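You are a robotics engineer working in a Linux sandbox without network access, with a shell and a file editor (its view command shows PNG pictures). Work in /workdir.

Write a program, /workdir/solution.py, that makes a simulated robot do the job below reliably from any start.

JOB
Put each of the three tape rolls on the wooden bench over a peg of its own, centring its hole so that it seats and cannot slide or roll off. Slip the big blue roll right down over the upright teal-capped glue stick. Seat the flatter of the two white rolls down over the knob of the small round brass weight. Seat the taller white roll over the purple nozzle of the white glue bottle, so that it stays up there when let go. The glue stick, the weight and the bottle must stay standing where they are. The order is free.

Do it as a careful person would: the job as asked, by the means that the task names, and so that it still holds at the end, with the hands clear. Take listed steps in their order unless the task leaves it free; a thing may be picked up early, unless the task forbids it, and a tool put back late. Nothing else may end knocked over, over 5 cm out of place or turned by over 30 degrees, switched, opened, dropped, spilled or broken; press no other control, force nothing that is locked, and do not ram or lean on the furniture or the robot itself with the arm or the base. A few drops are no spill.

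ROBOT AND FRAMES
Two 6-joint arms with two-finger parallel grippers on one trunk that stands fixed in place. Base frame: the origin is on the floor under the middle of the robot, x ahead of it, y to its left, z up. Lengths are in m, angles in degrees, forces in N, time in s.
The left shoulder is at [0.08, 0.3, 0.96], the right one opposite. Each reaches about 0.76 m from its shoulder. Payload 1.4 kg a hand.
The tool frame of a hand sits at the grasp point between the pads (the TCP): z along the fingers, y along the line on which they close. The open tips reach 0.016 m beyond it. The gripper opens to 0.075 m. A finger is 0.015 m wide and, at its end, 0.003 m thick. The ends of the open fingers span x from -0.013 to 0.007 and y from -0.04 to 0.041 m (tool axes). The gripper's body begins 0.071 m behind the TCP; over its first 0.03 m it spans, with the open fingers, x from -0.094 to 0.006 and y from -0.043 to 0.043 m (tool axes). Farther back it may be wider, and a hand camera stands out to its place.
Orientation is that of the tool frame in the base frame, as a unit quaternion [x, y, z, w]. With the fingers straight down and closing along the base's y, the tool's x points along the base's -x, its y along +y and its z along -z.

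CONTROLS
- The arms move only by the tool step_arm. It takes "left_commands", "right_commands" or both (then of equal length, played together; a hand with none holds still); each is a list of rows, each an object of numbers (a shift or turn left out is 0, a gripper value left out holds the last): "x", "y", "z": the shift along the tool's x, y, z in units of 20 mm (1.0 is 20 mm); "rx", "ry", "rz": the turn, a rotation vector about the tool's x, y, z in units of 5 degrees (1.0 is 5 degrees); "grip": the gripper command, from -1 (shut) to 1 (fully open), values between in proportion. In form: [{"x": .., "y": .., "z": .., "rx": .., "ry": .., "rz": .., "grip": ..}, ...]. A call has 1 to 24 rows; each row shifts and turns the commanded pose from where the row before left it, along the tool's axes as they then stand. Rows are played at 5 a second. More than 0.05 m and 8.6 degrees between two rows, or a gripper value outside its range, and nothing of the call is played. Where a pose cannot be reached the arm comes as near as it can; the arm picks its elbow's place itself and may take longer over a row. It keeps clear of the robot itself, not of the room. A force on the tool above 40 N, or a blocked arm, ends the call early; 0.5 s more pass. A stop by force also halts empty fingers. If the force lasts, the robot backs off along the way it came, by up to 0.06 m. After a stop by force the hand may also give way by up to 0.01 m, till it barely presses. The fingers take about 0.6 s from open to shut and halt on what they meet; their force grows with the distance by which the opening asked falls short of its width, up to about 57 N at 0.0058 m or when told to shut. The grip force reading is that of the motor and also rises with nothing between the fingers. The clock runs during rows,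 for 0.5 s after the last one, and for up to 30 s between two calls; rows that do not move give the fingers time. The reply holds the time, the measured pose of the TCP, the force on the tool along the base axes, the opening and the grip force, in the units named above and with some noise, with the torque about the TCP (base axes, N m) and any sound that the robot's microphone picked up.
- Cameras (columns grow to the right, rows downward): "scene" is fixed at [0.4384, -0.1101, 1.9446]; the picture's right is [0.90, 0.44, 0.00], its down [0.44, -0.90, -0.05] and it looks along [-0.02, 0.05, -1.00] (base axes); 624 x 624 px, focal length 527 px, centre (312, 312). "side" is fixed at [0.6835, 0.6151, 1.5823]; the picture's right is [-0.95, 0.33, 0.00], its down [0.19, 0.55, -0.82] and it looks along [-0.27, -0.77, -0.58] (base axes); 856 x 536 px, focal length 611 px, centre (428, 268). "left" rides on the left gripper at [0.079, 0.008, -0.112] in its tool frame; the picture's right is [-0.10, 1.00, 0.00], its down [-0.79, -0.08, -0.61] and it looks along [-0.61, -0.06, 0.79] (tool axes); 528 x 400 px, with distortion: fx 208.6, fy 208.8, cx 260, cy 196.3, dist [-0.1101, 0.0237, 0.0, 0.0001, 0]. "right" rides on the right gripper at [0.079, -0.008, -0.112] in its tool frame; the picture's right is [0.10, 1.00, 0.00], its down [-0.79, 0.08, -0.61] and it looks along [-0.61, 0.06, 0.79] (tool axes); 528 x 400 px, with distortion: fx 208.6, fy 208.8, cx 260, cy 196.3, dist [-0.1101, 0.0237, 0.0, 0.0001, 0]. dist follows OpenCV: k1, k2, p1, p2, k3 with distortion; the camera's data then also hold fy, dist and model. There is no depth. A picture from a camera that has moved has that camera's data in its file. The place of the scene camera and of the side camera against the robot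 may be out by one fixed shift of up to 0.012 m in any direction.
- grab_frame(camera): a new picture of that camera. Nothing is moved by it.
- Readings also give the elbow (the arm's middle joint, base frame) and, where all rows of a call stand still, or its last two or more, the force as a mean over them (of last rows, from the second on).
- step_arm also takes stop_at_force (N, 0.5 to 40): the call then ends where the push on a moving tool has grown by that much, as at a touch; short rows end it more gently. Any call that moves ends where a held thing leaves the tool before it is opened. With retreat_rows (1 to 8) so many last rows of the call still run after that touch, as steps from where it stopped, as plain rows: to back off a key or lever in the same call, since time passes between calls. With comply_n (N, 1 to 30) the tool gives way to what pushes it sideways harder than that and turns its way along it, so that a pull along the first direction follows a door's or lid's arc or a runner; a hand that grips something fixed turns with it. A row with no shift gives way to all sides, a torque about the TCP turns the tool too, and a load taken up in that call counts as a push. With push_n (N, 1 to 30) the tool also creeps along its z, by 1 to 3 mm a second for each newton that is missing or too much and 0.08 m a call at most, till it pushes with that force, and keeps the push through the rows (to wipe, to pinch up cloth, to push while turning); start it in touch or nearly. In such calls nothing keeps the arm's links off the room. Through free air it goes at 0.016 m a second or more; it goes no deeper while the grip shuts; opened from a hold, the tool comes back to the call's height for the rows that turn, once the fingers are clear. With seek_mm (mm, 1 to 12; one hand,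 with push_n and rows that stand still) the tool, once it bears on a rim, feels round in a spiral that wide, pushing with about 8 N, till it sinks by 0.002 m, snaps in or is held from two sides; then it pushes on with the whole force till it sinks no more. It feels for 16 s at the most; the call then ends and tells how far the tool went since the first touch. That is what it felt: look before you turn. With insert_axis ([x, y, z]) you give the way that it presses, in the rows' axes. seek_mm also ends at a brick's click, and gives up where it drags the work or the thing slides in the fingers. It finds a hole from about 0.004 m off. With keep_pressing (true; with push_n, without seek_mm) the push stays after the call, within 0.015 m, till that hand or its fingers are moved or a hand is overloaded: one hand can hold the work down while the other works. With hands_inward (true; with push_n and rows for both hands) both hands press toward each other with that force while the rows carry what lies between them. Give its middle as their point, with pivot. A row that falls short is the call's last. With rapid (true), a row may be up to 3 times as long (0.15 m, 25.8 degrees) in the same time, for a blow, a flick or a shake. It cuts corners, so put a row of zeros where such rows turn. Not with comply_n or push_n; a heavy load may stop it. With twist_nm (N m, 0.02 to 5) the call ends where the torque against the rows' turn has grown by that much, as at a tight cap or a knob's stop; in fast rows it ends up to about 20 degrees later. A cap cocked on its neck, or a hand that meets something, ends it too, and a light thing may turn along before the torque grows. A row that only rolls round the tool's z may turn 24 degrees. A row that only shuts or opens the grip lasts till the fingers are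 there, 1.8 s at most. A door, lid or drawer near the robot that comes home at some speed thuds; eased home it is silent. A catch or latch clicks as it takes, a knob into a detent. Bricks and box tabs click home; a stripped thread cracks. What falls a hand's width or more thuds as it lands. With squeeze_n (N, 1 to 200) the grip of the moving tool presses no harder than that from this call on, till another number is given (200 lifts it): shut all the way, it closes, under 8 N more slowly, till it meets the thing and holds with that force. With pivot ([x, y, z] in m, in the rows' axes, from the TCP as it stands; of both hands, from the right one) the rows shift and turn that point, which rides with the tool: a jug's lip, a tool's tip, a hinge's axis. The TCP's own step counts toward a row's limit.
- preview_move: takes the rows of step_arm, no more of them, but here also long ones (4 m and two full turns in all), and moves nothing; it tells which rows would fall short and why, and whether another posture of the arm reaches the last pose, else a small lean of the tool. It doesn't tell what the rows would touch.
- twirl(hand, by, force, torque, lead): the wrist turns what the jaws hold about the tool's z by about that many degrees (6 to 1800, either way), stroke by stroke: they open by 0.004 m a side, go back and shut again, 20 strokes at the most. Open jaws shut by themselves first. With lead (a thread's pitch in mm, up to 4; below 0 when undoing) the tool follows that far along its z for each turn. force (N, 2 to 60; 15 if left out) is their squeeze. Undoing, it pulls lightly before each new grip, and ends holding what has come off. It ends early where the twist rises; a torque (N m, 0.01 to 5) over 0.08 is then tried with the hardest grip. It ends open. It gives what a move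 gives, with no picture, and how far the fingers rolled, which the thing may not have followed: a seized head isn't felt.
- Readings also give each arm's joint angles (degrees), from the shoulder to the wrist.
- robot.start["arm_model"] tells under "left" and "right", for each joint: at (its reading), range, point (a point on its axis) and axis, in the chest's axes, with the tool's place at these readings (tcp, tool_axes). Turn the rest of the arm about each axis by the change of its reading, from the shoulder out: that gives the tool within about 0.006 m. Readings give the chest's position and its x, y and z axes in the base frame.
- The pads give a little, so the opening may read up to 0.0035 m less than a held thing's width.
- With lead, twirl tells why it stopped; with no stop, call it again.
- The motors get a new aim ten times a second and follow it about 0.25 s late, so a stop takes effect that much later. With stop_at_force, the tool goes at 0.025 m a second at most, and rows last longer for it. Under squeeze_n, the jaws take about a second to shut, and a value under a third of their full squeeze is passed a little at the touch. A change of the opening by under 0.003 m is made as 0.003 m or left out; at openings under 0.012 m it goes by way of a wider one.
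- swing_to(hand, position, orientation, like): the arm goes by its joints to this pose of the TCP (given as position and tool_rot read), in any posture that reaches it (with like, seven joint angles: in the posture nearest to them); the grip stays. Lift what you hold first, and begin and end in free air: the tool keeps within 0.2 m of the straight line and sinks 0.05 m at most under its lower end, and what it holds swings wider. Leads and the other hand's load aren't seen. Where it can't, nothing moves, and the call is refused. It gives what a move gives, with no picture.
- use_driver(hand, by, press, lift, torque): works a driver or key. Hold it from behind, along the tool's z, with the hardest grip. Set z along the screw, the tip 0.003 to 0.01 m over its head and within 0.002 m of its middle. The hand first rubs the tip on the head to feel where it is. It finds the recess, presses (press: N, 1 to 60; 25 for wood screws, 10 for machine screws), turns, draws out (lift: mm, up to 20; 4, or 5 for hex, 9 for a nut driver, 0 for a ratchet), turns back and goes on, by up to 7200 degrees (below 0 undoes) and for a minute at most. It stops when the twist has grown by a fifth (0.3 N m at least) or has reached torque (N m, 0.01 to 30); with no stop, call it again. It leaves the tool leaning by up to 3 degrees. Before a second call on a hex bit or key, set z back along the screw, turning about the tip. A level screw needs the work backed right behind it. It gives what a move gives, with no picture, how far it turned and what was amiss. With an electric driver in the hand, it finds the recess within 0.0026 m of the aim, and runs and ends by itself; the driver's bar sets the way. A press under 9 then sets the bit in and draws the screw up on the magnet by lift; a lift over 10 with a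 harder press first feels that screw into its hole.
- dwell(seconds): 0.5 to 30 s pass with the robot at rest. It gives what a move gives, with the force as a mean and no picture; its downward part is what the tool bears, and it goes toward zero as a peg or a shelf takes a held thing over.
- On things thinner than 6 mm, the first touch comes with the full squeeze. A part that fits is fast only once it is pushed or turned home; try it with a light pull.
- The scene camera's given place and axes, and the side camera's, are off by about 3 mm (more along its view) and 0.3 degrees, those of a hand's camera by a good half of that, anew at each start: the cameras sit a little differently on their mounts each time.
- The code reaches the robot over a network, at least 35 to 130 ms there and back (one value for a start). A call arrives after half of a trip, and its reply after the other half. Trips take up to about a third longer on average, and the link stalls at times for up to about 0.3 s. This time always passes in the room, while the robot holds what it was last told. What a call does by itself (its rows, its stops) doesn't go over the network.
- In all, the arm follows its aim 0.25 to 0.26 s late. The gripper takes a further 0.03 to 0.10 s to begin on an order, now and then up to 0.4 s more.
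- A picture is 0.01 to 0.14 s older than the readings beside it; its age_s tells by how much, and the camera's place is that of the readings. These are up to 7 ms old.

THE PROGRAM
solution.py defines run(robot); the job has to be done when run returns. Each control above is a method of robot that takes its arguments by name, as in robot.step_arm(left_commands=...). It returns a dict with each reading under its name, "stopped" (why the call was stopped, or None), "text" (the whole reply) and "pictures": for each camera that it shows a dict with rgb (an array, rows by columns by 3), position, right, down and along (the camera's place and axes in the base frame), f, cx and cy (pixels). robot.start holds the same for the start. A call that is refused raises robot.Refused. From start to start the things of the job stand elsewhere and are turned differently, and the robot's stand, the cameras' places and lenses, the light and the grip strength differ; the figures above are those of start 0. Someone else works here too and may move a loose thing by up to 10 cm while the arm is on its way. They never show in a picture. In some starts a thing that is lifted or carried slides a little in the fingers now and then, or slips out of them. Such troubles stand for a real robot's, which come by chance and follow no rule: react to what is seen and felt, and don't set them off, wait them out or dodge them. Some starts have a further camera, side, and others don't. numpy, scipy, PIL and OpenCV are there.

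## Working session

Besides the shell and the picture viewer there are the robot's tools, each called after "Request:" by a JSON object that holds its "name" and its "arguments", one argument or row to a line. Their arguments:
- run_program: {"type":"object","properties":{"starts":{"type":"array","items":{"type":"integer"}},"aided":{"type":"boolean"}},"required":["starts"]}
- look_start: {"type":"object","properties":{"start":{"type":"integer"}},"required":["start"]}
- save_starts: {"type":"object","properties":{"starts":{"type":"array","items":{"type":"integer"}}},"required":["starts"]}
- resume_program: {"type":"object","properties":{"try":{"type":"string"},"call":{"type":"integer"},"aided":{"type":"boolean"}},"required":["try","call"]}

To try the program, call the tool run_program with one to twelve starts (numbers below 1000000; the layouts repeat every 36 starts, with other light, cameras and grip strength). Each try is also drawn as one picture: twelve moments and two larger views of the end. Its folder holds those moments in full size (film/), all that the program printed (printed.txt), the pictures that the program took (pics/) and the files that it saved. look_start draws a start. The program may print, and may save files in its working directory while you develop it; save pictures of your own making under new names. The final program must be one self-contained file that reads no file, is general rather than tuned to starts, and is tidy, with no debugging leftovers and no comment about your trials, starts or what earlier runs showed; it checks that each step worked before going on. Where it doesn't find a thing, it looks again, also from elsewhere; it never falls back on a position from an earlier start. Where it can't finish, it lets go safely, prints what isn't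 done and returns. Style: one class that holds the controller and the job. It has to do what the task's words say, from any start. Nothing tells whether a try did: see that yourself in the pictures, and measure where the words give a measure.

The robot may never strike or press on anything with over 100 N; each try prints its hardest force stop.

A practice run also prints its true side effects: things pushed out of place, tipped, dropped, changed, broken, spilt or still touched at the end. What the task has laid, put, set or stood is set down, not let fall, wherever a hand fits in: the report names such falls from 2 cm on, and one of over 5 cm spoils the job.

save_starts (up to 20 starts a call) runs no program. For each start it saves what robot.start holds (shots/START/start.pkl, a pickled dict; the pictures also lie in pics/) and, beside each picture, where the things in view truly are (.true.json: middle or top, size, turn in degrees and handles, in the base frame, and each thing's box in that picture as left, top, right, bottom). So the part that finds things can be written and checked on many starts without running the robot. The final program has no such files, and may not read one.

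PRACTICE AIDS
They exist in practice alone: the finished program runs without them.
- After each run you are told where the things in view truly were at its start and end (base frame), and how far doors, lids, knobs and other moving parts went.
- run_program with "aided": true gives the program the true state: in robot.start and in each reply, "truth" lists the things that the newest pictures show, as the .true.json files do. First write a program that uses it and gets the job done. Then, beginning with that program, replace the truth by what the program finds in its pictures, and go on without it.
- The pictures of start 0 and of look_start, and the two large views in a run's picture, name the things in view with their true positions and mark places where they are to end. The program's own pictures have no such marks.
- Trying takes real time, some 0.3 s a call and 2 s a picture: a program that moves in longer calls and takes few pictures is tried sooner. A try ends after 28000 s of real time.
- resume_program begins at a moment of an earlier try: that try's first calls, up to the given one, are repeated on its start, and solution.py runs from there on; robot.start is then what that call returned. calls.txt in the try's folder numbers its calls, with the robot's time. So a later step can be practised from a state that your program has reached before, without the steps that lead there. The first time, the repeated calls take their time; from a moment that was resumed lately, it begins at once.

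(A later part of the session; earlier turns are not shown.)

```bash
cd /workdir && cat src/b_vision.py
```

```text
# ---------------------------------------------------------------- pictures

def make_view(picture):
    u, _, vt = np.linalg.svd(np.array([picture[k] for k in ("right", "down", "along")], float).T)
    dist = picture.get("dist")
    rgb = np.ascontiguousarray(picture["rgb"], np.uint8)
    return Record(rgb=rgb, eye=np.array(picture["position"], float), axes=u @ vt,
                  focal=np.array([picture["f"], picture.get("fy", picture["f"])], float),
                  centre=np.array([picture["cx"], picture["cy"]], float) - 0.5,
                  dist=np.zeros(5) if dist is None else np.array(dist, float),
                  covered=np.zeros(rgb.shape[:2], np.uint8))


def distort(view, xy):
    k1, k2, p1, p2, k3 = view.dist
    x, y = xy[..., 0], xy[..., 1]
    r2 = x * x + y * y
    gain = 1 + r2 * (k1 + r2 * (k2 + r2 * k3))
    bent = [x * gain + 2 * p1 * x * y + p2 * (r2 + 2 * x * x),
            y * gain + 2 * p2 * x * y + p1 * (r2 + 2 * y * y)]
    return np.stack(bent, -1) * view.focal + view.centre


def undistort(view, pixels):
    xy = (pixels - view.centre) / view.focal
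    for _ in range(25):
        xy = xy + 0.8 * (pixels - distort(view, xy)) / view.focal
    return xy


def project(view, points):
    local = (points - view.eye) @ view.axes
    return distort(view, np.clip(local[..., :2] / np.maximum(local[..., 2:], 1e-4), -3, 3))


def pixel_values(image, pixels):
    index = np.rint(pixels).astype(int)
    return image[index[..., 1].clip(0, image.shape[0] - 1),
                 index[..., 0].clip(0, image.shape[1] - 1)]


def in_sight(view, points, others=()):
    """Which points lie in the picture, hidden neither by the robot nor by the other things."""
    pixels = project(view, points)
    seen = ((pixels > 3) & (pixels < np.array(view.covered.shape[::-1]) - 4)).all(-1)
    seen &= pixel_values(view.covered, pixels) == 0
    for other in others:
        seen &= ~hides(other, view.eye, points)
    return seen


def wood_colour(view, things):
    """The colour of the bench top in this picture, if enough of it shows."""
    points = grid(np.arange(0.42, 0.68, 0.01), np.arange(-0.25, 0.3, 0.01), [BENCH])
    colours = pixel_values(view.rgb, project(view, points[in_sight(view, points, things)]))
    colours = colours[colours[:, 0] < 250]
    return np.median(colours, axis=0) + 1.0 if len(colours) > 60 else None


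def analyse(view, wood):
    """Adds maps of colour and of edge strength to a view; the bench sets the white balance."""
    def above(value, low, high):
        return np.clip((value - low) / (high - low), 0, 1)

    image = view.rgb.astype(np.float32)
    view.lab = cv2.GaussianBlur(cv2.cvtColor(image / 255, cv2.COLOR_RGB2Lab), (0, 0), 0.6)
    view.lab *= np.float32([1, 1.5, 1.5])
    image = cv2.GaussianBlur(image, (0, 0), 0.7)
    r, g, b = cv2.split(image * np.float32(1 if wood is None else [200, 165, 135] / wood) + 4)
    view.colours = {
        "blue": above(b / r, 1.25, 1.5) * above(b / g, 1.15, 1.3) * above(g / r, 0.95, 1.1),
        "teal": above(g / r, 1.2, 1.45) * above(b / r, 1.1, 1.3) * above(g / b, 0.8, 0.9),
        "purple": above(b / g, 1.2, 1.45) * above(r / g, 1.05, 1.2),
        "brass": above(g / b, 1.45, 1.75) * above(r / g, 0.95, 1.05),
        "green": above(g / r, 0.95, 1.03) * above(g / b, 1.0, 1.08) * above(-r, -140, -115),
        "white": above(b / r, 0.71, 0.77) * above(r / b, 0.8, 0.9) * above(g, 75, 105),
    }
    dx, dy = (cv2.Sobel(view.lab, -1, *order) / 8 for order in ((1, 0), (0, 1)))
    slopes = [norm(dx * np.float32(np.cos(a)) + dy * np.float32(np.sin(a)))
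              for a in np.arange(8) * np.pi / 8]
    view.edges = np.stack([cv2.GaussianBlur(s / (s + 4), (0, 0), 0.6) for s in slopes])


def straight_edges(view):
    """The straight edges in a view, each as the rays (camera axes) to its two ends."""
    height, width = view.covered.shape
    cx, cy = view.centre
    span = undistort(view, np.array([[0, cy], [width - 1, cy], [cx, 0], [cx, height - 1]]))
    low, high, step = span.min(0), span.max(0), 1 / (1.3 * view.focal[0])
    plane = np.stack(np.meshgrid(*(np.arange(low[i], high[i], step) for i in (0, 1))), -1)
    grey = cv2.remap(cv2.cvtColor(view.rgb, cv2.COLOR_RGB2GRAY), np.float32(distort(view, plane)),
                     None, cv2.INTER_CUBIC, borderMode=cv2.BORDER_REPLICATE)
    ends = cv2.createLineSegmentDetector().detect(grey)[0]
    ends = np.zeros((0, 2, 2)) if ends is None else ends.reshape(-1, 2, 2).astype(float)
    ends = ends[norm(ends[:, 0] - ends[:, 1]) > 16] * step + low
    share = np.linspace(0.1, 0.9, 5)[:, None]
    along = distort(view, ends[:, :1] * share + ends[:, 1:] * (1 - share))
    ends = ends[pixel_values(view.covered, along).mean(1) < 0.3]
    return unit(np.concatenate([ends, np.ones((len(ends), 2, 1))], -1))


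def room_axes(view):
    """The directions along which the furniture's edges run, from an overhead view."""
    rays = straight_edges(view) @ view.axes.T
    run = np.diff(rays[..., :2] / rays[..., 2:], axis=1)[:, 0]
    tried = np.arange(-45, 45, 0.1) * DEG
    miss = (np.arctan2(run[:, 1], run[:, 0]) - tried[:, None] + 45 * DEG) % (90 * DEG) - 45 * DEG
    return turn_about(UP, tried[(np.exp(-(miss / DEG) ** 2) @ norm(run)).argmax()])


def square_to_room(view, room, doubt):
    """The turn of the camera that lines its straight edges up with the room, and its covariance."""
    ends = straight_edges(view)
    normal, middle = np.cross(ends[:, 0], ends[:, 1]), unit(ends.sum(1))
    noise = np.hypot(0.002, 1.2 / (norm(normal) * view.focal[0]) ** 1.5)
    rows, axes, prior = np.arange(len(ends)), view.axes, np.eye(3) / (5 * DEG) ** 2
    for slack in np.r_[np.geomspace(max(doubt, 0.5 * DEG), 0.15 * DEG, 14), 0, 0, 0]:
        planes = unit(normal) @ axes.T
        lever = np.sqrt(np.maximum(1 - (middle @ axes.T @ room) ** 2, 1e-4))
        misses = planes @ room / lever
        nearest = np.abs(misses).argmin(1)
        miss, lever = misses[rows, nearest], lever[rows, nearest]
        slope = np.cross(planes, room.T[nearest]) / lever[:, None]
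        sigma = np.hypot(noise, slack)
        weight = (lever > 0.2) / (sigma * (1 + (miss / sigma / 2) ** 2)) ** 2
        information = (slope.T * weight) @ slope + prior
        pull = slope.T @ (weight * miss) + prior @ turn_of(axes @ view.axes.T)
        axes = turn(-np.linalg.solve(information, pull)) @ axes
    if (np.abs(miss) < 3 * noise).sum() < 20:
        return None
    return turn_of(axes @ view.axes.T), 4 * np.linalg.inv(information)


def outline(view, thing):
    """Points and tangents along the thing's silhouette and sharp edges, as the view sees them."""
    profile, frame = thing.shape.profile, tilt_to(thing.axis)
    eye = (view.eye - thing.foot) @ frame
    out, bearing = max(np.hypot(eye[0], eye[1]), 1e-6), np.arctan2(eye[1], eye[0])
    distance = norm(eye - profile[:, 1].mean() * UP)
    spacing = 1.5 * max(distance, 0.08) / view.focal[0]
    sides = np.diff(profile[:, :2], axis=0)
    normals = unit(sides[:, ::-1] * [1, -1])
    points, tangents = [], []
    for i, (r, z, kind) in enumerate(profile[:-1]):
        if r > 0 and kind != FAINT:
            ring = circle(r, z, max(8, int(2 * np.pi * r / spacing)))
            before, after = (n[0] * (ring[:, :2] @ eye[:2] / r - r) + n[1] * (eye[2] - z) > 0
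                             for n in normals[[i - 1, i]])
            ring = ring[before | after if kind == SHARP else before != after]
            points.append(ring)
            tangents.append(np.cross(UP, ring) / r)
        if normals[i, 0] > 0.3:
            cosine = (r - normals[i, 1] / normals[i, 0] * (eye[2] - z)) / out
            count = round(norm(sides[i]) * out / distance / spacing)
            if abs(cosine) < 1 and count:
                section = profile[i, :2] + np.outer((np.arange(count) + 0.5) / count, sides[i])
                for a in bearing + np.arccos(cosine) * np.array([-1, 1]):
                    plane = np.array([[np.cos(a), np.sin(a), 0], UP])
                    points.append(section @ plane)
                    tangents.append(np.tile(unit(sides[i]) @ plane, (count, 1)))
    points = np.concatenate(points) @ frame.T + thing.foot
    shown = ~hides(thing, view.eye, points)
    return points[shown], np.concatenate(tangents)[shown] @ frame.T


def visible_outline(view, thing, others):
    """The outline's points in sight, their normals in the picture, and their share of it."""
    points, tangents = outline(view, thing)
    seen = in_sight(view, points, others)
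    points, tangents = points[seen], tangents[seen]
    along = unit(project(view, points + 0.1 * MM * tangents) - project(view, points))
    return points, along[:, ::-1] * [1, -1], seen.sum() / max(len(seen), 1)


def visible_paint(view, thing, others):
    """Points that show the thing's colour: those on its top and sides that face the camera."""
    frame, paint = tilt_to(thing.axis), thing.shape.paint
    points = np.concatenate([circle(r, z, 20) for r, z, _ in paint]) @ frame.T + thing.foot
    normals = np.concatenate([circle(TOP - face, face, 20) for face in paint[:, 2]])
    points = points[(normals @ frame.T * unit(view.eye - points)).sum(1) > 0.4]
    return points[in_sight(view, points, [thing, *others])]


def nearest_edges(view, pixels, normals, reach):
    """How far along each normal the picture has an edge (pixels), and how strong that is."""
    steps = np.arange(-reach - 1, reach + 1.01, 0.5)
    lines = pixels[:, None] + normals[:, None] * steps[:, None]
    across = (normals[:, ::-1] * [1, -1])[:, None]
    shades = sum(cv2.remap(view.lab, np.float32(lines + k * across), None, cv2.INTER_CUBIC,
                           borderMode=cv2.BORDER_REPLICATE) for k in (-1, 0, 1)) / 3
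    slope, steps = norm(shades[:, 2:] - shades[:, :-2]), steps[2:-2]
    before, at, after = slope[:, :-2], slope[:, 1:-1], slope[:, 2:]
    merit = np.where((at >= before) & (at > after), at * np.exp(-(steps / reach) ** 2), 0)
    best = np.arange(len(pixels)), merit.argmax(1)
    bend = np.minimum(before[best] - 2 * at[best] + after[best], -1e-6)
    found = merit[best] > 0
    return (steps[best[1]] + 0.25 * (before[best] - after[best]) / bend) * found, at[best] * found


def rough_fit(view, thing, spread, others):
    """Shifts the thing, within the covariance spread, to where edges and colour agree best."""
    points, normals, _ = visible_outline(view, thing, others)
    if len(points) < 12:
        return thing
    points, normals = (a[::1 + len(points) // 120] for a in (points, normals))
    pixels = project(view, points)
    motion = np.stack([project(view, points + MM * e) - pixels for e in np.eye(3)], -1) / MM
    motion = np.einsum("nij,ni->nj", motion, normals)
    root = 3.3 * np.linalg.cholesky(spread)
    squares, directions = np.linalg.eigh(root.T @ motion.T @ motion @ root / len(points))
    counts = np.minimum(np.sqrt(np.maximum(squares, 0)) / 0.8 + 0.5, [3, 18, 24]).astype(int)
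    trials = grid(*(np.arange(-n, n + 1) / max(n, 1) for n in counts))
    trials = trials[norm(trials) <= 1.01]
    shifts = (trials @ (root @ directions).T)[:, None]
    slant = np.rint(np.arctan2(normals[:, 1], normals[:, 0]) * 8 / np.pi).astype(int) % 8
    moved = project(view, points + shifts)
    merit = sum(pixel_values(view.edges[k], moved[:, slant == k]).sum(1) for k in range(8))
    merit = merit / len(points) - 0.04 * norm(trials) ** 2
    paint = visible_paint(view, thing, others)
    if len(paint):
        colour = view.colours[thing.shape.colour]
        merit += 0.4 * pixel_values(colour, project(view, paint + shifts)).mean(1)
    return placed(thing.name, thing.foot + shifts[merit.argmax(), 0], thing.axis)


def fit(view, guess, spread, others=(), tilt_doubt=1e-4):
    """Fits a thing's outline to the picture near a guess. None if too little of it is in sight.

    The result also has its covariance, the share of its outline in sight, the share of that
    which lies on edges (support), how well its colour matches, and whether it counts as found.
    """
    thing = rough_fit(view, guess, spread, others)
    start = thing.foot
    prior = np.eye(5) / tilt_doubt ** 2
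    prior[:3, :3] = np.linalg.inv(4 * spread + np.eye(3) * (2 * MM) ** 2)
    for reach in (3, 2.5, 2, 1.5, 1.5, 1.5):
        points, normals, share = visible_outline(view, thing, others)
        if len(points) < 16 or share < 0.2:
            return None
        pixels = project(view, points)
        miss, strength = nearest_edges(view, pixels, normals, reach)
        slope = np.stack([((project(view, points + 1e-5 * e) - pixels) * normals).sum(1) / 1e-5
                          for e in np.eye(3)], 1)
        hinges = tilt_to(thing.axis)[:, :2]
        slope = np.hstack([slope, np.cross(points - thing.foot, slope) @ hinges])
        weight = (np.minimum(strength / 6, 1) / (1 + (3 * miss / reach) ** 2) / 0.4) ** 2
        covariance = np.linalg.inv((slope.T * weight) @ slope + prior)
        gone = np.r_[thing.foot - start, np.cross(guess.axis, thing.axis) @ hinges]
        step = covariance @ (slope.T @ (weight * miss) - prior @ gone)
        thing = placed(thing.name, thing.foot + step[:3], turn(hinges @ step[3:]) @ thing.axis)
    paint = project(view, visible_paint(view, thing, others))
    colours = pixel_values(view.colours[thing.shape.colour], paint)
    ray = points.mean(0) - view.eye
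    pixel = norm(ray) / view.focal[0]
    size_doubt = np.hypot(0.15 * pixel, (0.6 if thing.name in PEG_OF else 0.3) * MM)
    thing.covariance = (covariance[:3, :3] + np.eye(3) * (0.2 * pixel) ** 2
                        + np.outer(ray, ray) * (size_doubt / thing.shape.radius) ** 2)
    thing.share = share
    thing.support = np.mean((np.abs(miss) < 0.75) * np.clip(strength - 1, 0, 1))
    thing.match = colours.mean() if len(colours) else 0.0
    plain = share > 0.8 and thing.support + thing.match / 3 > 0.8
    thing.found = thing.support > 0.6 and (thing.match > 0.5 or plain)
    return thing


def search(view, name, others, height=0.0):
    """Looks for a thing all over the bench. Gives the fits that count as found, best first."""
    shape = SHAPES[name]
    colour = view.colours[shape.colour] * (view.covered == 0)
    colour[[0, -1]], colour[:, [0, -1]] = 0, 0
    feet = grid(np.arange(0.3, 0.95, 0.004), np.arange(-0.5, 0.6, 0.004), [BENCH + height])
    radius, level, _ = shape.paint[0]
    for count, least in ((4, 0.2), (16, 0.45)):
        merit = pixel_values(colour, project(view, feet[:, None] + circle(radius, level, count)))
        feet, merit = feet[merit.mean(1) > least], merit.mean(1)[merit.mean(1) > least]
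    blanks = [circle(shape.radius + 8 * MM, level, 16)]
    if name in PEG_OF:
        blanks.append(circle(0.6 * shape.profile[0, 0], level, 8))
    for blank in blanks:
        merit = merit - 0.6 * pixel_values(colour, project(view, feet[:, None] + blank)).mean(1)
    fits = []
    while len(feet) and merit.max() > 0.2 and len(fits) < 8:
        foot = feet[merit.argmax()]
        fits.append(fit(view, placed(name, foot), np.diag([4 * MM, 4 * MM, MM]) ** 2, others))
        apart = norm(feet - foot) > 0.025
        feet, merit = feet[apart], merit[apart]
    fits = [f for f in fits if f and f.support > 0.65 and f.match > 0.5 and f.share > 0.45]
    return sorted(fits, key=lambda f: -f.support - 0.3 * f.match)


def find_press(view, room):
    """The middle of the screw press, from the front of its dark green base. None if unseen."""
    step = 2 * MM
    xs, ys = np.arange(0.45, 1.1, step), np.arange(-0.6, 0.6, step)
    points = grid(xs, ys, [BENCH]) @ room.T
    seen = in_sight(view, points).reshape(len(xs), len(ys))
    pixels = project(view, points).reshape(len(xs), len(ys), 2)
    green = np.float32((2 * pixel_values(view.colours["green"], pixels) - 1) * seen)
    light = np.where(seen, np.log(pixel_values(view.lab, pixels)[..., 0] + 40), np.nan)
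    ahead, across = np.float32(np.nan_to_num(np.gradient(light)))
    rim = 15
    area, front, sides = np.zeros((3, rim + 35, round(2 * PRESS[0, 1] / step) + 1), np.float32)
    area[:rim], area[rim:], front[rim], sides[rim:, 0], sides[rim:, -1] = -1, 1, -100, -100, 100
    merit = sum(cv2.matchTemplate(image, pattern, cv2.TM_CCORR)
                for image, pattern in ((green, area), (ahead, front), (across, sides)))
    i, j = np.unravel_index(merit.argmax(), merit.shape)
    if merit[i, j] < 0.3 * area.size:
        return None
    return room @ [xs[i + rim] + PRESS[0, 0], ys[j] + PRESS[0, 1], BENCH]
```

```bash
cd /workdir && cat src/c_arm.py
```

```text
# ---------------------------------------------------------------- arms

def link_frames(arm, joints):
    """The frame at the end of each link; the last is the tool's."""
    frames = [pose(SHOULDER[arm])]
    for i, (axis, link) in enumerate(zip(JOINT_AXES, LINKS)):
        frames.append(frames[-1] @ swivel(axis, joints[..., i]) @ pose(link))
    return np.stack(frames[1:])


def solve_joints(arm, tool):
    """The joint angles for a tool pose, elbow up. Out of reach, it stops at its limit."""
    wrist = tool[..., :3, 3] - tool[..., :3, :3] @ LINKS[5] - SHOULDER[arm]
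    yaw = np.arctan2(wrist[..., 1], wrist[..., 0])
    local = turn_about(UP, -yaw) @ tool[..., :3, :3]
    slope = np.arctan2(local[..., 0, 2], local[..., 2, 2]) % (2 * np.pi)
    offset, upper, fore, last = norm(LINKS[:4])
    out = norm(wrist[..., :2]) - offset - last * np.sin(slope)
    up = wrist[..., 2] - last * np.cos(slope)
    cosine = (out ** 2 + up ** 2 - upper ** 2 - fore ** 2) / (2 * upper * fore)
    elbow = np.arccos(np.clip(cosine, -1, np.cos(JOINT_LIMITS[2, 0])))
    shoulder = np.arctan2(out, up) - np.arctan2(fore * np.sin(elbow), upper + fore * np.cos(elbow))
    return np.stack([yaw, shoulder, elbow, slope - shoulder - elbow,
                     -np.arcsin(np.clip(local[..., 1, 2], -1, 1)),
                     np.arctan2(local[..., 1, 0], local[..., 1, 1])], -1)


def joint_margins(joints):
    return np.minimum(joints - JOINT_LIMITS[:, 0], JOINT_LIMITS[:, 1] - joints)


def overhangs(arm, joints):
    """How far out the tool is from each joint: the joints sag in proportion."""
    ends = link_frames(arm, joints)[..., :2, 3]
    return np.moveaxis(norm(np.roll(ends, 1, axis=0) - ends[-1]), 0, -1)


def hand_parts(opening, mount):
    """The hand as a list of convex parts in the tool frame, each as points with a radius."""
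    finger = np.array([(x, opening / 2 + y, z)
                       for z, far, near, thickness in np.r_[FINGER, (FINGER[1:] + FINGER[:-1]) / 2]
                       for x in np.linspace(far, near, int((near - far) / 0.014) + 2)
                       for y in (0, thickness)])
    body = grid(np.linspace(-94, 6, 8), np.linspace(-43, 43, 7), [-71, -88]) * MM
    motor = np.linspace((-44, 0, -110), (-44, 0, -170), 4) * MM
    camera = np.linspace(mount[:3, 3] - 12 * MM * mount[:3, 2], motor[1], 6)
    return [(finger, 0), (finger * [1, -1, 1], 0), (body, 0), (motor, 0.034), (camera, 0.019)]


def arm_parts(frames, opening, mount):
    """The whole arm as such parts, given the frames of its links."""
    upper = np.linspace(-LINKS[1], 0, 7)
    fore = np.linspace(-LINKS[2] - 0.04 * AHEAD, 0, 7)
    wrist = np.array([(0, 0, -74), (0, 0, -37), (0, 0, 0), (-60, 0, 0), (-55, 0, -50)]) * MM
    links = [(1, upper, 0.045), (2, fore, 0.045), (3, wrist, 0.04)]
    links += [(5, points, radius) for points, radius in hand_parts(opening, mount)]
    return [(transform(frames[i], points), radius) for i, points, radius in links]


def rim_points(name):
    shape = SHAPES[name]
    return np.r_[circle(shape.radius, 0, 24), circle(shape.radius, shape.height, 24)]


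def block_distance(side, top):
    """The signed distance to the nearest of some blocks, from those to their sides and tops."""
    outside = np.sqrt(np.maximum(side, 0) ** 2 + np.maximum(top, 0) ** 2)
    return (outside + np.minimum(np.maximum(side, top), 0)).min(0)


def before_bench(press, points):
    return (press[:3, 3] - points) @ press[:3, 0] - PRESS_TO_BENCH_EDGE


def press_distance(press, points):
    u, v, w = ((points - press[:3, 3]) @ press[:3, :3]).T
    depth, width, height = PRESS.T[..., None]
    return block_distance(np.maximum(np.abs(u) - depth, np.abs(v) - width), w - height)


def thing_distance(thing, points):
    x, y, z = (points - thing.foot).T
    radius, height = thing.shape.columns.T[..., None]
    height = height + radius * norm(thing.axis[:2])
    return block_distance(np.sqrt(x * x + y * y) - radius, z - height)


def clearances(parts, things, press):
    """The gap of each part to the bench, to the press and to each thing: [..., part, obstacle].

    Wide gaps are only roughly measured.
    """
    obstacles = [partial(press_distance, press)] + [partial(thing_distance, t) for t in things]
    table = []
    for points, radius in parts:
        clouds = points.reshape(-1, *points.shape[-2:])
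        spans = norm(clouds[0] - clouds[0, :, None]).max(1)
        gaps = [np.maximum(clouds[..., 2] - BENCH, before_bench(press, clouds)).min(1)]
        for distance in obstacles:
            gap = distance(clouds[:, spans.argmin()]) - spans.min()
            near = gap - radius < 0.03
            gap[near] = distance(clouds[near].reshape(-1, 3)).reshape(-1, len(spans)).min(1)
            gaps.append(gap)
        table.append(np.stack(gaps, -1).reshape(*points.shape[:-2], -1) - radius)
    return np.stack(table, -2)


def crowding(gaps):
    """A cost that grows as parts come near to obstacles."""
    return 6 * np.exp(np.minimum(-gaps / (4 * MM), 20)).sum((-1, -2))


def grasps_of(roll, pitches, side):
    """Tool poses in the roll's frame, with the fingers pitched forward from straight down."""
    handling, frames = HANDLING[roll], swivel(LEFT, np.pi - pitches)
    tip = frames[:, 2, :3] @ ([FINGER[0, 2], 0, FINGER[0, 0]] - PAD)
    pads = np.outer(handling.tip - tip, UP) + [handling.beyond, side * handling.beside, 0]
    return pose(pads) @ frames @ pose(-PAD)


def straight_down():
    return pose(np.outer([0, 0.015, 0.035, 0.06], UP))


def descent(roll, heights):
    """The roll's poses at these heights over its seat. A close fit goes on near side first."""
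    leans = ENTRY_LEAN[roll] * np.clip(heights / HANDLING[roll].top, 0, 1)
    return pose(np.multiply.outer(heights, UP), turn_about(LEFT, -leans))


def slanted(radius, leans):
    """Poses of a roll that leans back by these angles and rests on its edge at this radius."""
    return pose(np.outer(radius * np.abs(np.sin(leans)), UP), turn_about(LEFT, -leans))


def cover(view, parts, margin):
    """Marks the pixels that these parts of the robot may take up."""
    for points, radius in parts:
        depth = (points - view.eye) @ view.axes[:, 2]
        ahead = depth > radius + 0.02
        if ahead.any():
            hull = cv2.convexHull(np.int32(np.rint(project(view, points[ahead]))))
            width = 2 * (radius + margin) * view.focal[0] / depth[ahead].mean()
            cv2.fillConvexPoly(view.covered, hull, 1)
            cv2.polylines(view.covered, [hull], True, 1, int(width) + 1)
```

```bash
cd /workdir && sed -n 1,360p src/d_job.py
```

```text
# ---------------------------------------------------------------- the job

class Job:
    """Sees, plans and moves. A step that doesn't work out raises RuntimeError."""

    def __init__(self, robot):
        self.robot = robot
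        pictures = robot.start["pictures"]
        views = {c: make_view(pictures[c]) for c in ("scene", "side", *ARMS) if c in pictures}
        self.mounts = {camera: pose(view.eye, view.axes) for camera, view in views.items()}
        self.room = room_axes(views["scene"])
        self.wood = {}
        self.press = pose(10 * LEFT)
        self.hands = {}
        for arm in ARMS:
            tool = self.read_pose(robot.start, arm)
            self.mounts[arm] = np.linalg.inv(tool) @ self.mounts[arm]
            self.hands[arm] = Record(command=tool, joints=solve_joints(arm, tool),
                                     opening=robot.start[f"{arm}_gripper_width"],
                                     bias=np.zeros(6), slack=JOINT_SLACK.copy(), way=np.zeros(6))
        unknowns = {(camera, kind): doubt for camera in views for kind, doubt
                    in (ARM_ERRORS if camera in ARMS else CAMERA_ERRORS).items()}
        unknowns.update({name: np.ones(3) for name in THINGS})
        ends = np.cumsum([len(doubt) for doubt in unknowns.values()])
        self.index = {key: slice(end - len(unknowns[key]), end) for key, end in zip(unknowns, ends)}
        self.state = np.zeros(ends[-1])
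        self.covariance = np.diag(np.concatenate(list(unknowns.values())) ** 2)
        self.axes = {}
        self.whites_told_apart = 0.0
        self.released = set()
        self.seated = set()
        self.load = None

    # ------------------------------------------------------------ estimates

    @staticmethod
    def read_pose(reply, arm):
        rotation = Rotation.from_quat(reply[f"{arm}_tool_rot"]).as_matrix()
        return pose(reply[f"{arm}_position"], rotation)

    def arm_errors(self, arm, joints, state):
        """By how much the joint angles and the arm's place truly differ from the readings."""
        base, drift, offset, wobble, sag = (state[..., self.index[arm, kind]] for kind
                                            in ("base", "drift", "joints", "wobble", "sag"))
        return offset + wobble + sag * overhangs(arm, joints), base + drift

    def frames(self, arm, state):
        joints = self.hands[arm].joints
        angles, shift = self.arm_errors(arm, joints, state)
        return pose(shift) @ link_frames(arm, joints + angles)

    def tool(self, arm):
        return self.frames(arm, self.state)[-1]

    def postures(self, arm, tools):
        """The joint readings at which the tool truly has these poses, and the links' frames."""
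        shift = self.arm_errors(arm, np.zeros(6), self.state)[1]
        joints = solve_joints(arm, pose(-shift) @ tools)
        readings = joints - self.arm_errors(arm, joints, self.state)[0]
        return readings, pose(shift) @ link_frames(arm, joints)

    def camera_pose(self, camera, state):
        shift, twist = (state[..., self.index[camera, kind]] for kind in ("shift", "turn"))
        mount = self.mounts[camera] @ pose(shift, turn(twist))
        return self.frames(camera, state)[-1] @ mount if camera in ARMS else mount

    def thing(self, name):
        return placed(name, self.state[self.index[name]], self.axes[name])

    def things(self, but=None):
        return [self.thing(name) for name in THINGS if name in self.axes and name != but]

    def carried(self):
        frame = self.tool(self.load.arm) @ np.linalg.inv(self.load.grasp)
        return placed(self.load.name, frame[:3, 3], frame[:3, 2])

    def hold(self, roll):
        """Notes how the carried roll lies in the hand."""
        tool = self.tool(self.load.arm)
        ahead = unit(np.cross(tool[:3, 1], roll.axis))
        frame = pose(roll.foot, np.stack([ahead, np.cross(roll.axis, ahead), roll.axis], 1))
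        self.load.grasp = np.linalg.inv(frame) @ tool

    def loosen(self, key, keep, doubt):
        """Lets the filter forget part of what it knows of one unknown."""
        part = self.index[key]
        self.state[part] *= keep
        self.covariance[part] *= keep
        self.covariance[:, part] *= keep
        self.covariance[part, part] += np.diag(np.square(doubt))

    def relocate(self, thing, doubt):
        self.loosen(thing.name, 0, doubt)
        self.state[self.index[thing.name]] = thing.foot
        self.axes[thing.name] = thing.axis

    def note_pose(self, arm, reading):
        hand = self.hands[arm]
        joints = solve_joints(arm, reading)
        keep = np.exp(-np.sqrt(norm(joints - hand.joints) / (20 * DEG)))
        hand.joints = joints
        for kind in ("wobble", "drift"):
            self.loosen((arm, kind), keep, np.sqrt(1 - keep ** 2) * np.array(ARM_ERRORS[kind]))

    def expect(self, measure):
        """The expected value of a function of the state, its slope and its covariance."""
        value = measure(self.state)
        slope = (measure(self.state + 1e-6 * np.eye(len(self.state))) - value).T / 1e-6
        return value, slope, slope @ self.covariance @ slope.T

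    def fuse(self, view, measure, seen, noise):
        """Takes a measurement from a view into the filter, unless it is far from the expected."""
        prior = self.state
        for _ in range(2):
            value, slope, spread = self.expect(measure)
            surprise = seen - value + slope @ (self.state - prior)
            inverse = np.linalg.inv(spread + noise)
            if surprise @ inverse @ surprise > 25:
                self.state = prior
                return False
            gain = self.covariance @ slope.T @ inverse
            self.state = prior + gain @ surprise
        self.covariance = self.covariance - gain @ (spread + noise) @ gain.T
        self.aim(view)
        return True

    def aim(self, view):
        frame = self.camera_pose(view.camera, self.state)
        view.eye, view.axes = frame[:3, 3], frame[:3, :3]

    def sighting(self, camera, name):
        """Where a thing lies in a camera's axes, as a function of the state."""
        def measure(state):
            frame = np.linalg.inv(self.camera_pose(camera, state))
            return transform(frame, state[..., None, self.index[name]])[..., 0, :]
        return measure

    def register(self, view, thing):
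        """Takes a fitted thing into the filter; it may have been nudged since it was last seen."""
        measurement = (self.sighting(view.camera, thing.name), (thing.foot - view.eye) @ view.axes,
                       view.axes.T @ thing.covariance @ view.axes)
        self.axes[thing.name] = thing.axis
        if self.fuse(view, *measurement):
            return True
        self.loosen(thing.name, 1, [4 * MM, 4 * MM, 4 * MM * (thing.name in self.released)])
        return self.fuse(view, *measurement)

    # ------------------------------------------------------------ looking

    def take_view(self, camera):
        view = make_view(self.robot.grab_frame(camera=camera)["pictures"][camera])
        view.camera = camera
        if camera in ARMS:
            reading = link_frames(camera, self.hands[camera].joints)[-1]
            self.mounts[camera] = np.linalg.inv(reading) @ pose(view.eye, view.axes)
        self.aim(view)
        for arm, hand in self.hands.items():
            if arm == camera:
                parts = hand_parts(hand.opening + 3 * MM, self.mounts[arm])[:-1]
                cover(view, [(transform(self.tool(arm), p), radius) for p, radius in parts], 0)
            else:
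                frames = self.frames(arm, self.state)
                cover(view, arm_parts(frames, hand.opening, self.mounts[arm]), 6 * MM)
        if camera in ARMS:
            self.level(view)
        wood = wood_colour(view, self.screens(None))
        self.wood[camera] = self.wood.get(camera) if wood is None else wood
        analyse(view, self.wood[camera])
        return view

    def level(self, view):
        """Corrects a hand camera's direction by the straight edges of the room."""
        axes = view.axes

        def measure(state):
            return turn_of(self.camera_pose(view.camera, state)[..., :3, :3] @ axes.T)

        result = square_to_room(view, self.room, np.sqrt(np.trace(self.expect(measure)[2])))
        if result:
            self.fuse(view, measure, *result)

    def screens(self, name):
        """The things that may hide this one."""
        return self.things(but=name) + ([self.carried()] if self.load else [])

    def fit_at(self, view, name, model):
        """Fits a model where the named thing is expected."""
        spread = view.axes @ self.expect(self.sighting(view.camera, name))[2] @ view.axes.T
        guess = placed(model, self.thing(name).foot, self.axes[name])
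        return fit(view, guess, spread + np.diag([1.5 * MM, 1.5 * MM, 0.3 * MM]) ** 2,
                   self.screens(name), 3 * DEG if name in self.released else 1e-4)

    def tell_whites_apart(self, view):
        """Tries both shapes on each white roll, and swaps the names if the other fits better."""
        names = ["flat roll", "tall roll"]
        if self.whites_told_apart > 0.6 or not set(names) <= set(self.axes) - self.released:
            return
        for name, other in permutations(names):
            fits = [self.fit_at(view, name, model) for model in (name, other)]
            if all(fits) and any(f.found for f in fits):
                ray = view.eye - fits[0].foot
                difference = 0.012 * norm(ray[:2]) * view.focal[0] / norm(ray) ** 2
                lead = fits[0].support - fits[1].support
                self.whites_told_apart += lead * min(difference / 8, 1)
        if self.whites_told_apart < 0:
            self.whites_told_apart *= -1
            self.index.update(zip(names, [self.index[name] for name in reversed(names)]))

    def seek(self, view, name):
        """Looks for a thing all over the bench, and moves its estimate there if it shows."""
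        alike = [t for t in self.screens(name) if t.shape.colour == SHAPES[name].colour]
        for thing in search(view, name, self.screens(name)):
            u, v, _ = transform(np.linalg.inv(self.press), thing.foot[None])[0]
            at_press = u > -PRESS[0, 0] and abs(v) < PRESS[0, 1] + 0.1 * (name == "weight")
            if not at_press and all(norm((t.foot - thing.foot)[:2]) > 0.035 for t in alike):
                self.relocate(placed(name, [*thing.foot[:2], BENCH]), [0.05, 0.05, 0.3 * MM])
                self.released.discard(name)
                return self.register(view, thing)
        return False

    def watch_load(self, view):
        """Measures how the roll lies in the fingers. False if it isn't seen there."""
        expected, tool = self.carried(), self.tool(self.load.arm)
        pad, gripped_at = transform(tool, np.stack([PAD, self.load.gripped_at]))
        best, roll = 0.5, None
        for tilt, slide in [(0, 0.8)] + [(tilt, 2.5) for tilt in (0, 10, -10, 20, -20, 30, -30)]:
            twist = turn_about(tool[:3, 1], tilt * DEG)
            guess = placed(expected.name, pad + twist @ (expected.foot - pad), twist @ expected.axis)
            spread = tool[:3, :3] * np.square([slide * MM, MM, slide * MM]) @ tool[:3, :3].T
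            result = fit(view, guess, spread, self.things(), 6 * DEG)
            merit = result.support - 0.02 * slide - 0.002 * abs(tilt) if result else 0
            if merit > best:
                best, roll = merit, result
            if best > 0.78 and not tilt:
                break
        if roll:
            # Its size in the picture tells its distance poorly, so that counts only after a slide.
            ray = unit(roll.foot + roll.axis * roll.shape.height / 2 - view.eye)
            slid = roll.foot - gripped_at
            roll.foot -= ray * (slid @ ray) / (1 + (norm(slid) / (6 * MM)) ** 2)
            self.hold(roll)
        return roll is not None

    def look(self, camera, wanted=()):
        """Updates the estimates from a new picture and gives the names of the things seen.

        Wanted things that aren't where they are expected are searched for.
        """
        view = self.take_view(camera)
        if camera == "scene":
            middle = find_press(view, self.room)
            self.press = self.press if middle is None else pose(middle, self.room)
        self.tell_whites_apart(view)
        seen, hidden = set(), {self.load.name} if self.load else set()
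        for thing in sorted(self.things(), key=lambda t: norm(t.foot - view.eye)):
            result = self.fit_at(view, thing.name, thing.name)
            if result and result.found and self.register(view, result):
                seen.add(thing.name)
            elif not result or result.share < 0.6:
                hidden.add(thing.name)
        missing = [name for name in THINGS if name in wanted and name not in seen | hidden]
        if {"flat roll", "tall roll"} <= set(missing):
            self.whites_told_apart = 0.0
        seen |= {name for name in missing if self.seek(view, name)}
        if self.load and self.load.arm == camera and self.watch_load(view):
            seen.add(self.load.name)
        self.seated = {roll for roll in (self.seated | seen) & self.released if self.on_peg(roll)}
        return seen

    def on_peg(self, name):
        roll, handling = self.thing(name), HANDLING[name]
        off = roll.foot - self.thing(PEG_OF[name]).foot - handling.seat * UP
        return (norm(off[:2]) < handling.play + 3 * MM and abs(off[2]) < 5 * MM
                and tilt_of(roll.axis) < 12 * DEG)

    def look_round(self, wanted):
        """Goes through the cameras until these things have been seen. Gives those that weren't."""
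        wanted = set(wanted)
        for camera in self.mounts:
            if wanted:
                wanted -= self.look(camera, () if camera in ARMS and self.load else wanted)
        return wanted

    def survey(self):
        """Makes sure of all things, if need be from over the bench. Gives those not found."""
        def unfinished(names):
            return set(names) - self.seated - {PEG_OF[roll] for roll in self.seated}

        lost = unfinished(self.look_round(THINGS))
        for arm in reversed(ARMS):
            for bearing, pitch in ((0, 45), (35, 45), (60, 45), (20, 70), (-20, 55)):
                if lost:
                    self.travel(arm, self.lookout(arm, bearing * DEG, 0.33, 0.27, pitch * DEG))
                    lost = unfinished(lost - self.look(arm, lost))
            self.park(arm)
        return lost

    # ------------------------------------------------------------ moving

    def send(self, arm, rows, command, **options):
        """Plays rows that end at this commanded pose, and takes in the readings."""
        hand = self.hands[arm]
        reply = self.robot.step_arm(**{f"{arm}_commands": rows}, **options)
        reading = self.read_pose(reply, arm)
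        self.note_pose(arm, reading)
        hand.command = reading if reply["stopped"] else command
        hand.opening = reply[f"{arm}_gripper_width"]
        load = self.load
        if load and load.arm == arm and hand.opening < HANDLING[load.name].width - 10 * MM:
            self.load = None
            raise RuntimeError(f"the {load.name} has left the fingers")
        if reply["stopped"]:
            raise RuntimeError(f"the {arm} arm was stopped: {reply['stopped']}")

    def set_fingers(self, arm, width):
        rows = [{"grip": float(2 * width / FULL_OPENING - 1)}, {"x": 0.0}]
        self.send(arm, rows, self.hands[arm].command, squeeze_n=SQUEEZE)

    def play(self, arm, goals):
        """Commands these poses one after another."""
        goals, rows, command = list(goals), [], self.hands[arm].command
        while goals:
            step = np.linalg.inv(command) @ goals[0]
            shift, twist = step[:3, 3], turn_of(step[:3, :3])
            parts = int(max(norm(shift) / 0.045, norm(twist) / (8 * DEG))) + 1
            shift, twist = (shift / parts).round(4), twist / parts
            command = command @ pose(shift, turn(twist))
            values = np.r_[shift / 0.02, twist / (5 * DEG)].tolist()
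            rows.append(dict(zip(("x", "y", "z", "rx", "ry", "rz"), values)))
            if parts == 1:
                goals.pop(0)
            if len(rows) == 24 or not goals:
                self.send(arm, rows, command)
                rows = []

    def follow(self, arm, tools, free=True):
        """Takes the tool through these poses. Each joint is led by the lag that friction causes.

        The lead is taken back at the end, so that the arm doesn't creep on. The lag is learnt
        from the moves that end in free air.
        """
        hand = self.hands[arm]
        before = previous = hand.joints
        aims, way = [solve_joints(arm, hand.command)], np.zeros(6)
        for joints in self.postures(arm, tools)[0]:
            moving = (np.abs(joints - previous) > LEAST_STEP) | (np.sign(joints - previous) == way)
            way = np.where(moving, np.sign(joints - previous), way)
            previous = np.where(moving, joints, previous)
            aims.append(np.where(moving, joints + hand.bias + way * hand.slack, aims[-1]))
        aims = np.array([*aims[1:], aims[-1], aims[-1], aims[-1] - way * hand.slack])
        self.play(arm, link_frames(arm, aims.clip(*JOINT_LIMITS.T))[-1])
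        lag = solve_joints(arm, hand.command) - hand.joints
        miss = 0.7 * free * np.abs(way) * (lag - hand.bias)
        turned_back = (way == -hand.way) & (norm(hand.joints - before) < 8 * DEG)
        hand.slack = np.clip(hand.slack + way * miss / 2 * turned_back, 0.1 * DEG, 2 * DEG)
        hand.bias = np.clip(hand.bias + np.where(turned_back, miss / 2, miss), -4 * DEG, 4 * DEG)
        hand.way = np.where(way * free != 0, way, hand.way)

    def move(self, arm, goal, free=True):
        self.follow(arm, straight_path(self.tool(arm), goal, 0.012), free)
```

```bash
cd /workdir && sed -n 360,710p src/d_job.py
```

```text
        self.follow(arm, straight_path(self.tool(arm), goal, 0.012), free)

    def settle(self, arm, goal, tolerance):
        """Moves to a pose, and again while it is missed by more than (ahead, aside, up)."""
        aside = unit(goal[:3, 1] * [1, 1, 0])
        for _ in range(4):
            self.move(arm, goal)
            miss = np.array([np.cross(aside, UP), aside, UP]) @ (goal - self.tool(arm))[:3, 3]
            if (np.abs(miss) < tolerance).all():
                break

    def lift(self, arm, height):
        """Raises the hand straight up, by this much or as far as it reaches."""
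        path = straight_path(self.tool(arm), pose(height * UP) @ self.tool(arm), 0.012)
        margins = joint_margins(self.postures(arm, path)[0]).min(-1)
        self.follow(arm, path[:max(np.cumprod(margins > 0).sum(), 1)])

    def gaps(self, arm, tools, opening, things, load=None):
        """The joint readings for these poses, and the clearances of the arm and its load there."""
        readings, frames = self.postures(arm, tools)
        parts = arm_parts(frames, opening, self.mounts[arm])
        if load:
            parts.append((transform(tools @ np.linalg.inv(load.grasp), rim_points(load.name)), 0))
        return readings, clearances(parts, things, self.press)

    def route(self, arm, goal):
        """The shortest way that keeps clear of everything, by way of two stations.

        A roll is carried low and slowly, and if possible over bare bench, in case it drops.
        """
        load = self.load if self.load and self.load.arm == arm else None
        ends, scene = (self.tool(arm), goal), (self.hands[arm].opening, self.things(), load)
        needed = np.minimum(self.gaps(arm, np.stack(ends), *scene)[1].min(0) - 2 * MM, 0.022)

        def length(a, b):
            return norm((a - b)[:3, 3])

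        def cost(a, b):
            path = straight_path(a, b, 0.02)
            readings, gaps = self.gaps(arm, path, *scene)
            risk = self.hazard(path).mean() if load else 0
            return (length(a, b) * (1 + risk) + 40 * np.maximum(needed - gaps.min(0), 0).sum()
                    + 200 * max(1 * DEG - joint_margins(readings).min(), 0))

        def stations(end):
            back = unit((SHOULDER[arm] - end[:3, 3]) * [1, 1, 0])
            shifts = product((0, 0.02, 0.045, 0.085, 0.125, 0.165, 0.2), (0, 0.05, 0.12))
            spots = [pose(up * UP + inward * back) @ end for up, inward in shifts]
            return [(cost(end, spot), spot) for spot in spots]

        options = [(a + b, one, two) for (a, one), (b, two) in product(*map(stations, ends))]
        least, corners = np.inf, None
        for legs, one, two in sorted(options, key=lambda o: o[0] + length(*o[1:])):
            if legs + length(one, two) < least:
                total = legs + cost(one, two)
                if total < least:
                    least, corners = total, (ends[0], one, two, goal)
        return np.concatenate([straight_path(a, b, 0.018 if load else 0.03)
                               for a, b in zip(corners, corners[1:])])

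    def hazard(self, tools):
        """How badly the carried roll would land from these poses: on things or off the bench."""
        feet = (tools @ np.linalg.inv(self.load.grasp))[:, :3, 3]
        gaps = [norm((feet - t.foot)[:, :2]) - t.shape.columns[0, 0] - SHAPES[self.load.name].radius
                for t in self.things()]
        gaps.append(-before_bench(self.press, feet) - 0.03)
        return 2 * np.clip(1 - np.array(gaps) / 0.025, 0, 1).sum(0)

    def travel(self, arm, goal):
        self.follow(arm, self.route(arm, goal))

    @staticmethod
    def lookout(arm, bearing, reach, height, pitch):
        """A pose for looking, with the arm turned by bearing toward the other side."""
        heading = swivel(UP, bearing if arm == "right" else -bearing)
        return (pose([*SHOULDER[arm][:2], BENCH + height]) @ heading @ pose(reach * AHEAD)
                @ swivel(LEFT, np.pi - pitch))

    def park(self, arm):
        goal = self.lookout(arm, 0, 0.21, 0.2, 30 * DEG)
        if norm((goal - self.tool(arm))[:3, 3]) > 0.03:
            self.travel(arm, goal)

    # ------------------------------------------------------------ planning

    def rate(self, arm, foot, stations, grasps, opening, things):
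        """Rates coming down to a roll's place by these stations, for each grasp.

        Gives the costs, and the headings at which they are least.
        """
        out, swings = foot - SHOULDER[arm], np.arange(-70, 71, 10) * DEG
        headings = swivel(UP, np.arctan2(out[1], out[0]) + swings)
        tools = (pose(foot) @ headings)[:, None] @ stations[:, None, None] @ grasps
        margins = joint_margins(self.postures(arm, tools)[0]).min(0)
        reachable = margins.min(-1) > 2 * DEG
        costs = np.full(reachable.shape, np.inf)
        if reachable.any():
            gaps = self.gaps(arm, tools[:, reachable], opening, things)[1].min(0)
            strain = np.exp(-margins[reachable] / (9 * DEG)) @ [6, 6, 18, 6, 6, 6]
            costs[reachable] = crowding(gaps) + strain
        costs += (swings[:, None] / (45 * DEG)) ** 2
        return costs.min(0), headings[costs.argmin(0)]

    def rate_seat(self, arm, name, grasps, things):
        """As rate, for the place on the peg; the headings come with a shift from the seat.

        To gain room or reach, a wide roll may sit off centre, and a roll that is round its peg
        may be let go a little over its seat.
        """
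        handling = HANDLING[name]
        seat = self.thing(PEG_OF[name]).foot + handling.seat * UP
        shifts = np.concatenate([circle(r, z, 8 if r else 1) for r in (0, 5 * MM, 10 * MM, 15 * MM)
                                 for z in np.linspace(0, 18 * MM, 4) if r < 0.7 * handling.play])
        rims = (seat + shifts * [1, 1, 0])[:, None] + rim_points(name)
        extra = crowding(clearances([(rims, 0)], things, self.press)[..., 1:])
        extra += (norm(shifts) / (8 * MM)) ** 2 + 2 * shifts[:, 2] / MM
        costs, places, rated = np.full(len(grasps), np.inf), np.zeros_like(grasps), 0
        for i in np.argsort(extra):
            if extra[i] > costs.min() or rated == 9:
                break
            heights = np.linspace(shifts[i, 2], handling.top, 3)
            stations = descent(name, np.r_[heights, handling.top + HEADROOM])
            cost, headings = self.rate(arm, seat + shifts[i] * [1, 1, 0], stations, grasps,
                                       handling.release, things)
            better = cost + extra[i] < costs
            costs[better] = cost[better] + extra[i]
            places[better] = pose(shifts[i]) @ headings[better]
            rated += cost.min() < 100
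        return costs, places

    def plan(self, name, before):
        """The best arm and grasp for a roll, once the rolls named in before are on their pegs."""
        things = [placed(t.name, self.thing(PEG_OF[t.name]).foot + HANDLING[t.name].seat * UP)
                  if t.name in before else t for t in self.things(but=name)]
        handling, roll, pitches = HANDLING[name], self.thing(name), np.arange(12, 80, 3) * DEG
        best = Record(cost=np.inf)
        for arm, side in product(ARMS, (1, -1) if handling.beside else (0,)):
            grasps = grasps_of(name, pitches, side)
            picks, headings = self.rate(arm, roll.foot, straight_down(), grasps, handling.approach, things)
            seats = self.rate_seat(arm, name, grasps, things)[0] + (pitches / (45 * DEG)) ** 2
            costs = picks + (seats + ((pitches - pitches[:, None]) / (4 * DEG)) ** 2).min(1)
            if costs.min() < best.cost:
                hold = (headings @ grasps)[costs.argmin()]
                best = Record(cost=costs.min(), arm=arm, name=name, hold=hold)
        return best

    def choose(self, names):
        """The plan for the roll to do next, in the order that leaves the most room for all."""
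        plan = lru_cache(maxsize=None)(self.plan)
        orders = [[plan(name, frozenset(order[:i])) for i, name in enumerate(order)]
                  for order in permutations(names)]
        orders = [plans for plans in orders if plans and plans[0].cost < 100]
        if not orders:
            return None
        return min(orders, key=lambda plans: round(sum(min(p.cost, 100) for p in plans), 1))[0]

    def plan_seat(self):
        """Decides where on its peg the carried roll is to be let go, and how it leans there."""
        load = self.load
        leans = np.arange(*((-3, 7) if ENTRY_LEAN[load.name] else (-15, 22)), 3) * DEG
        slants = slanted(HANDLING[load.name].ledge, leans)
        costs, places = self.rate_seat(load.arm, load.name, slants @ load.grasp, self.things())
        costs += (leans / (4 * DEG)) ** 2
        if costs.min() > 100:
            raise RuntimeError(f"the {PEG_OF[load.name]} can't be reached with this grasp")
        load.place, load.slant = places[costs.argmin()], slants[costs.argmin()]
        load.lowest, load.place[2, 3] = load.place[2, 3], 0
        load.planned_grasp = load.grasp

    # ------------------------------------------------------------ handling the rolls

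    def pick(self, plan):
        arm, name, handling = plan.arm, plan.name, HANDLING[plan.name]

        def over_roll(height):
            return pose(self.thing(name).foot + height * UP) @ plan.hold

        self.set_fingers(arm, handling.approach)
        self.travel(arm, over_roll(0.075))
        for height in (0.035, 0.01):
            if name not in self.look(arm):
                raise RuntimeError(f"the {name} is no longer where it was")
            self.move(arm, over_roll(height))
        self.look(arm)
        self.settle(arm, over_roll(0), np.array([2, 2, 1.2]) * MM)
        self.set_fingers(arm, 0)
        if abs(self.hands[arm].opening - handling.width) > 6 * MM:
            self.set_fingers(arm, handling.approach)
            raise RuntimeError(f"the fingers missed the {name}")
        roll = self.thing(name)
        gripped_at = transform(np.linalg.inv(self.tool(arm)), roll.foot[None])[0]
        self.load = Record(arm=arm, name=name, home=roll.foot, gripped_at=gripped_at)
        self.hold(roll)
        self.released.discard(name)
        del self.axes[name]
        self.lift(arm, 0.035)
        self.look(arm)

    def over_seat(self, height, ahead=0.0):
        """The carried roll's planned pose at a height over its seat."""
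        load = self.load
        seat = self.thing(PEG_OF[load.name]).foot + HANDLING[load.name].seat * UP
        return (pose(seat) @ load.place @ pose(ahead * AHEAD) @ descent(load.name, height)
                @ load.slant)

    def height(self):
        return self.carried().foot[2] - self.over_seat(0)[2, 3]

    def bring(self, frame, free=True):
        """Moves the carried roll straight to a pose."""
        self.move(self.load.arm, frame @ self.load.grasp, free)

    def carry(self, height, ahead):
        """Takes the roll over its peg, with a look at both just before. False if one is amiss."""
        load, peg = self.load, self.thing(PEG_OF[self.load.name])
        self.plan_seat()
        path = self.route(load.arm, self.over_seat(height, ahead) @ load.grasp)
        apart = norm((path @ np.linalg.inv(load.grasp))[:, :2, 3] - peg.foot[:2])
        stop = np.cumprod(apart > SHAPES[load.name].radius + 0.04).sum()
        if stop:
            self.follow(load.arm, path[:stop])
            if self.look_round({peg.name} - self.look(load.arm)):
                return False
            self.plan_seat()
        self.travel(load.arm, self.over_seat(height, ahead) @ load.grasp)
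        return True

    def centre(self, ahead):
        """Brings the roll's hole just over the peg, by sight. False if that doesn't work out."""
        load, handling = self.load, HANDLING[self.load.name]
        tolerance = np.array([1.6, 1, 2.5]) * MM + handling.play / 20
        for count in range(8):
            if not {load.name, PEG_OF[load.name]} <= self.look(load.arm):
                return False
            if norm(turn_of(load.grasp[:3, :3].T @ load.planned_grasp[:3, :3])) > 5 * DEG:
                return False
            target = self.over_seat(handling.top + 7 * MM + handling.play / 5, ahead)
            miss = (target[:3, 3] - self.carried().foot) @ load.place[:3, :3]
            if (np.abs(miss) < tolerance * max(count / 3, 1)).all():
                return True
            if miss[2] < -12 * MM:
                self.bring(pose(6 * MM * UP) @ target)
            self.settle(load.arm, target @ load.grasp, tolerance)
        return False

    def thread(self, ahead):
        """Presses the roll lightly down over the top of the peg. False if it stays on top."""
        load, top = self.load, HANDLING[self.load.name].top
        heights = top - np.array([-3, 0, 3, 6, 8, 9, 10, 10]) * MM
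        shares = (1, 1, 1, 1, 0.7, 0.4, 0.1, -0.15)
        path = [self.over_seat(top, ahead * share) for share in shares]
        self.follow(load.arm, pose(np.outer(heights - top, UP)) @ path @ load.grasp, free=False)
        return self.height() < top - 2 * MM

    def lower(self):
        """Slides the threaded roll down its peg."""
        load, handling = self.load, HANDLING[self.load.name]
        if ENTRY_LEAN[load.name]:
            load.place[:2, 3] += (self.carried().foot - self.over_seat(self.height())[:3, 3])[:2]
        for _ in range(7):
            left = self.height() - load.lowest
            if left < 1.5 * MM:
                break
            rest = max(left - 0.04, 0.4 * left - 3 * MM, 0)
            self.bring(self.over_seat(load.lowest + rest), rest > 0 and not ENTRY_LEAN[load.name])
            if left < 5 * MM:
                break

    def let_go(self, rise):
        """Opens the fingers where they are and draws the hand straight up."""
        arm, roll = self.load.arm, self.carried()
        self.load = None
        self.relocate(placed(roll.name, roll.foot), [2 * MM, 2 * MM, 3 * MM])
        self.released.add(roll.name)
        self.set_fingers(arm, HANDLING[roll.name].release)
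        self.lift(arm, rise)

    def seat(self):
        arm, name, peg = self.load.arm, self.load.name, PEG_OF[self.load.name]
        rise = HANDLING[name].top + HEADROOM
        for ahead in np.array([-5.5, -7, -5.5, -9, -4, -7]) * MM * bool(ENTRY_LEAN[name]):
            if self.look_round([peg]):
                raise RuntimeError(f"the {peg} is not to be seen")
            if self.carry(rise, ahead) and self.centre(ahead) and self.thread(ahead):
                self.lower()
                self.let_go(rise + 0.015)
                self.look(arm)
                return
            self.lift(arm, max(rise - self.height(), 0))
            self.loosen(peg, 1, [MM, MM, 0])
        raise RuntimeError(f"the {name} doesn't go over the {peg}")

    def put_back(self):
        """Sets the carried roll down where it was taken from."""
        load, leans = self.load, np.arange(-30, 31, 3) * DEG
        self.look(load.arm)
        slants = slanted(SHAPES[load.name].radius, leans)
        costs, headings = self.rate(load.arm, load.home, straight_down(), slants @ load.grasp,
                                    HANDLING[load.name].release, self.things())
        home = pose(load.home) @ (headings @ slants)[np.argmin(costs + (leans / (4 * DEG)) ** 2)]
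        self.travel(load.arm, pose(0.04 * UP) @ home @ load.grasp)
        for height in (0.01, 0.001):
            self.look(load.arm)
            self.bring(pose(height * UP) @ home)
        self.let_go(0.06)

    def attempt(self, step, *arguments):
        """Runs a step and tells whether it worked."""
        try:
            step(*arguments)
        except (RuntimeError, self.robot.Refused) as trouble:
            print(f"Setback: {trouble}.")
            return False
        return True

    def work(self):
        self.look("scene", THINGS)
        for arm in ARMS:
            self.lift(arm, 0.12)
            self.park(arm)
        for arm in ARMS:
            self.look(arm)
        tries = dict.fromkeys(PEG_OF, 0)
        while True:
            lost = self.survey()
            plan = self.choose([roll for roll, peg in PEG_OF.items() if tries[roll] < 5
                                and roll not in self.seated and not {roll, peg} & lost])
            if plan is None:
                break
            tries[plan.name] += 1
            if not (self.attempt(self.pick, plan) and self.attempt(self.seat)):
                self.attempt(self.lift, plan.arm, 0.04)
                if self.load:
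                    self.attempt(self.put_back)
            self.attempt(self.park, plan.arm)
        for roll, peg in PEG_OF.items():
            if roll not in self.seated:
                print(f"Not done: the {roll} is not on the {peg}.")


def run(robot):
    Job(robot).work()
```

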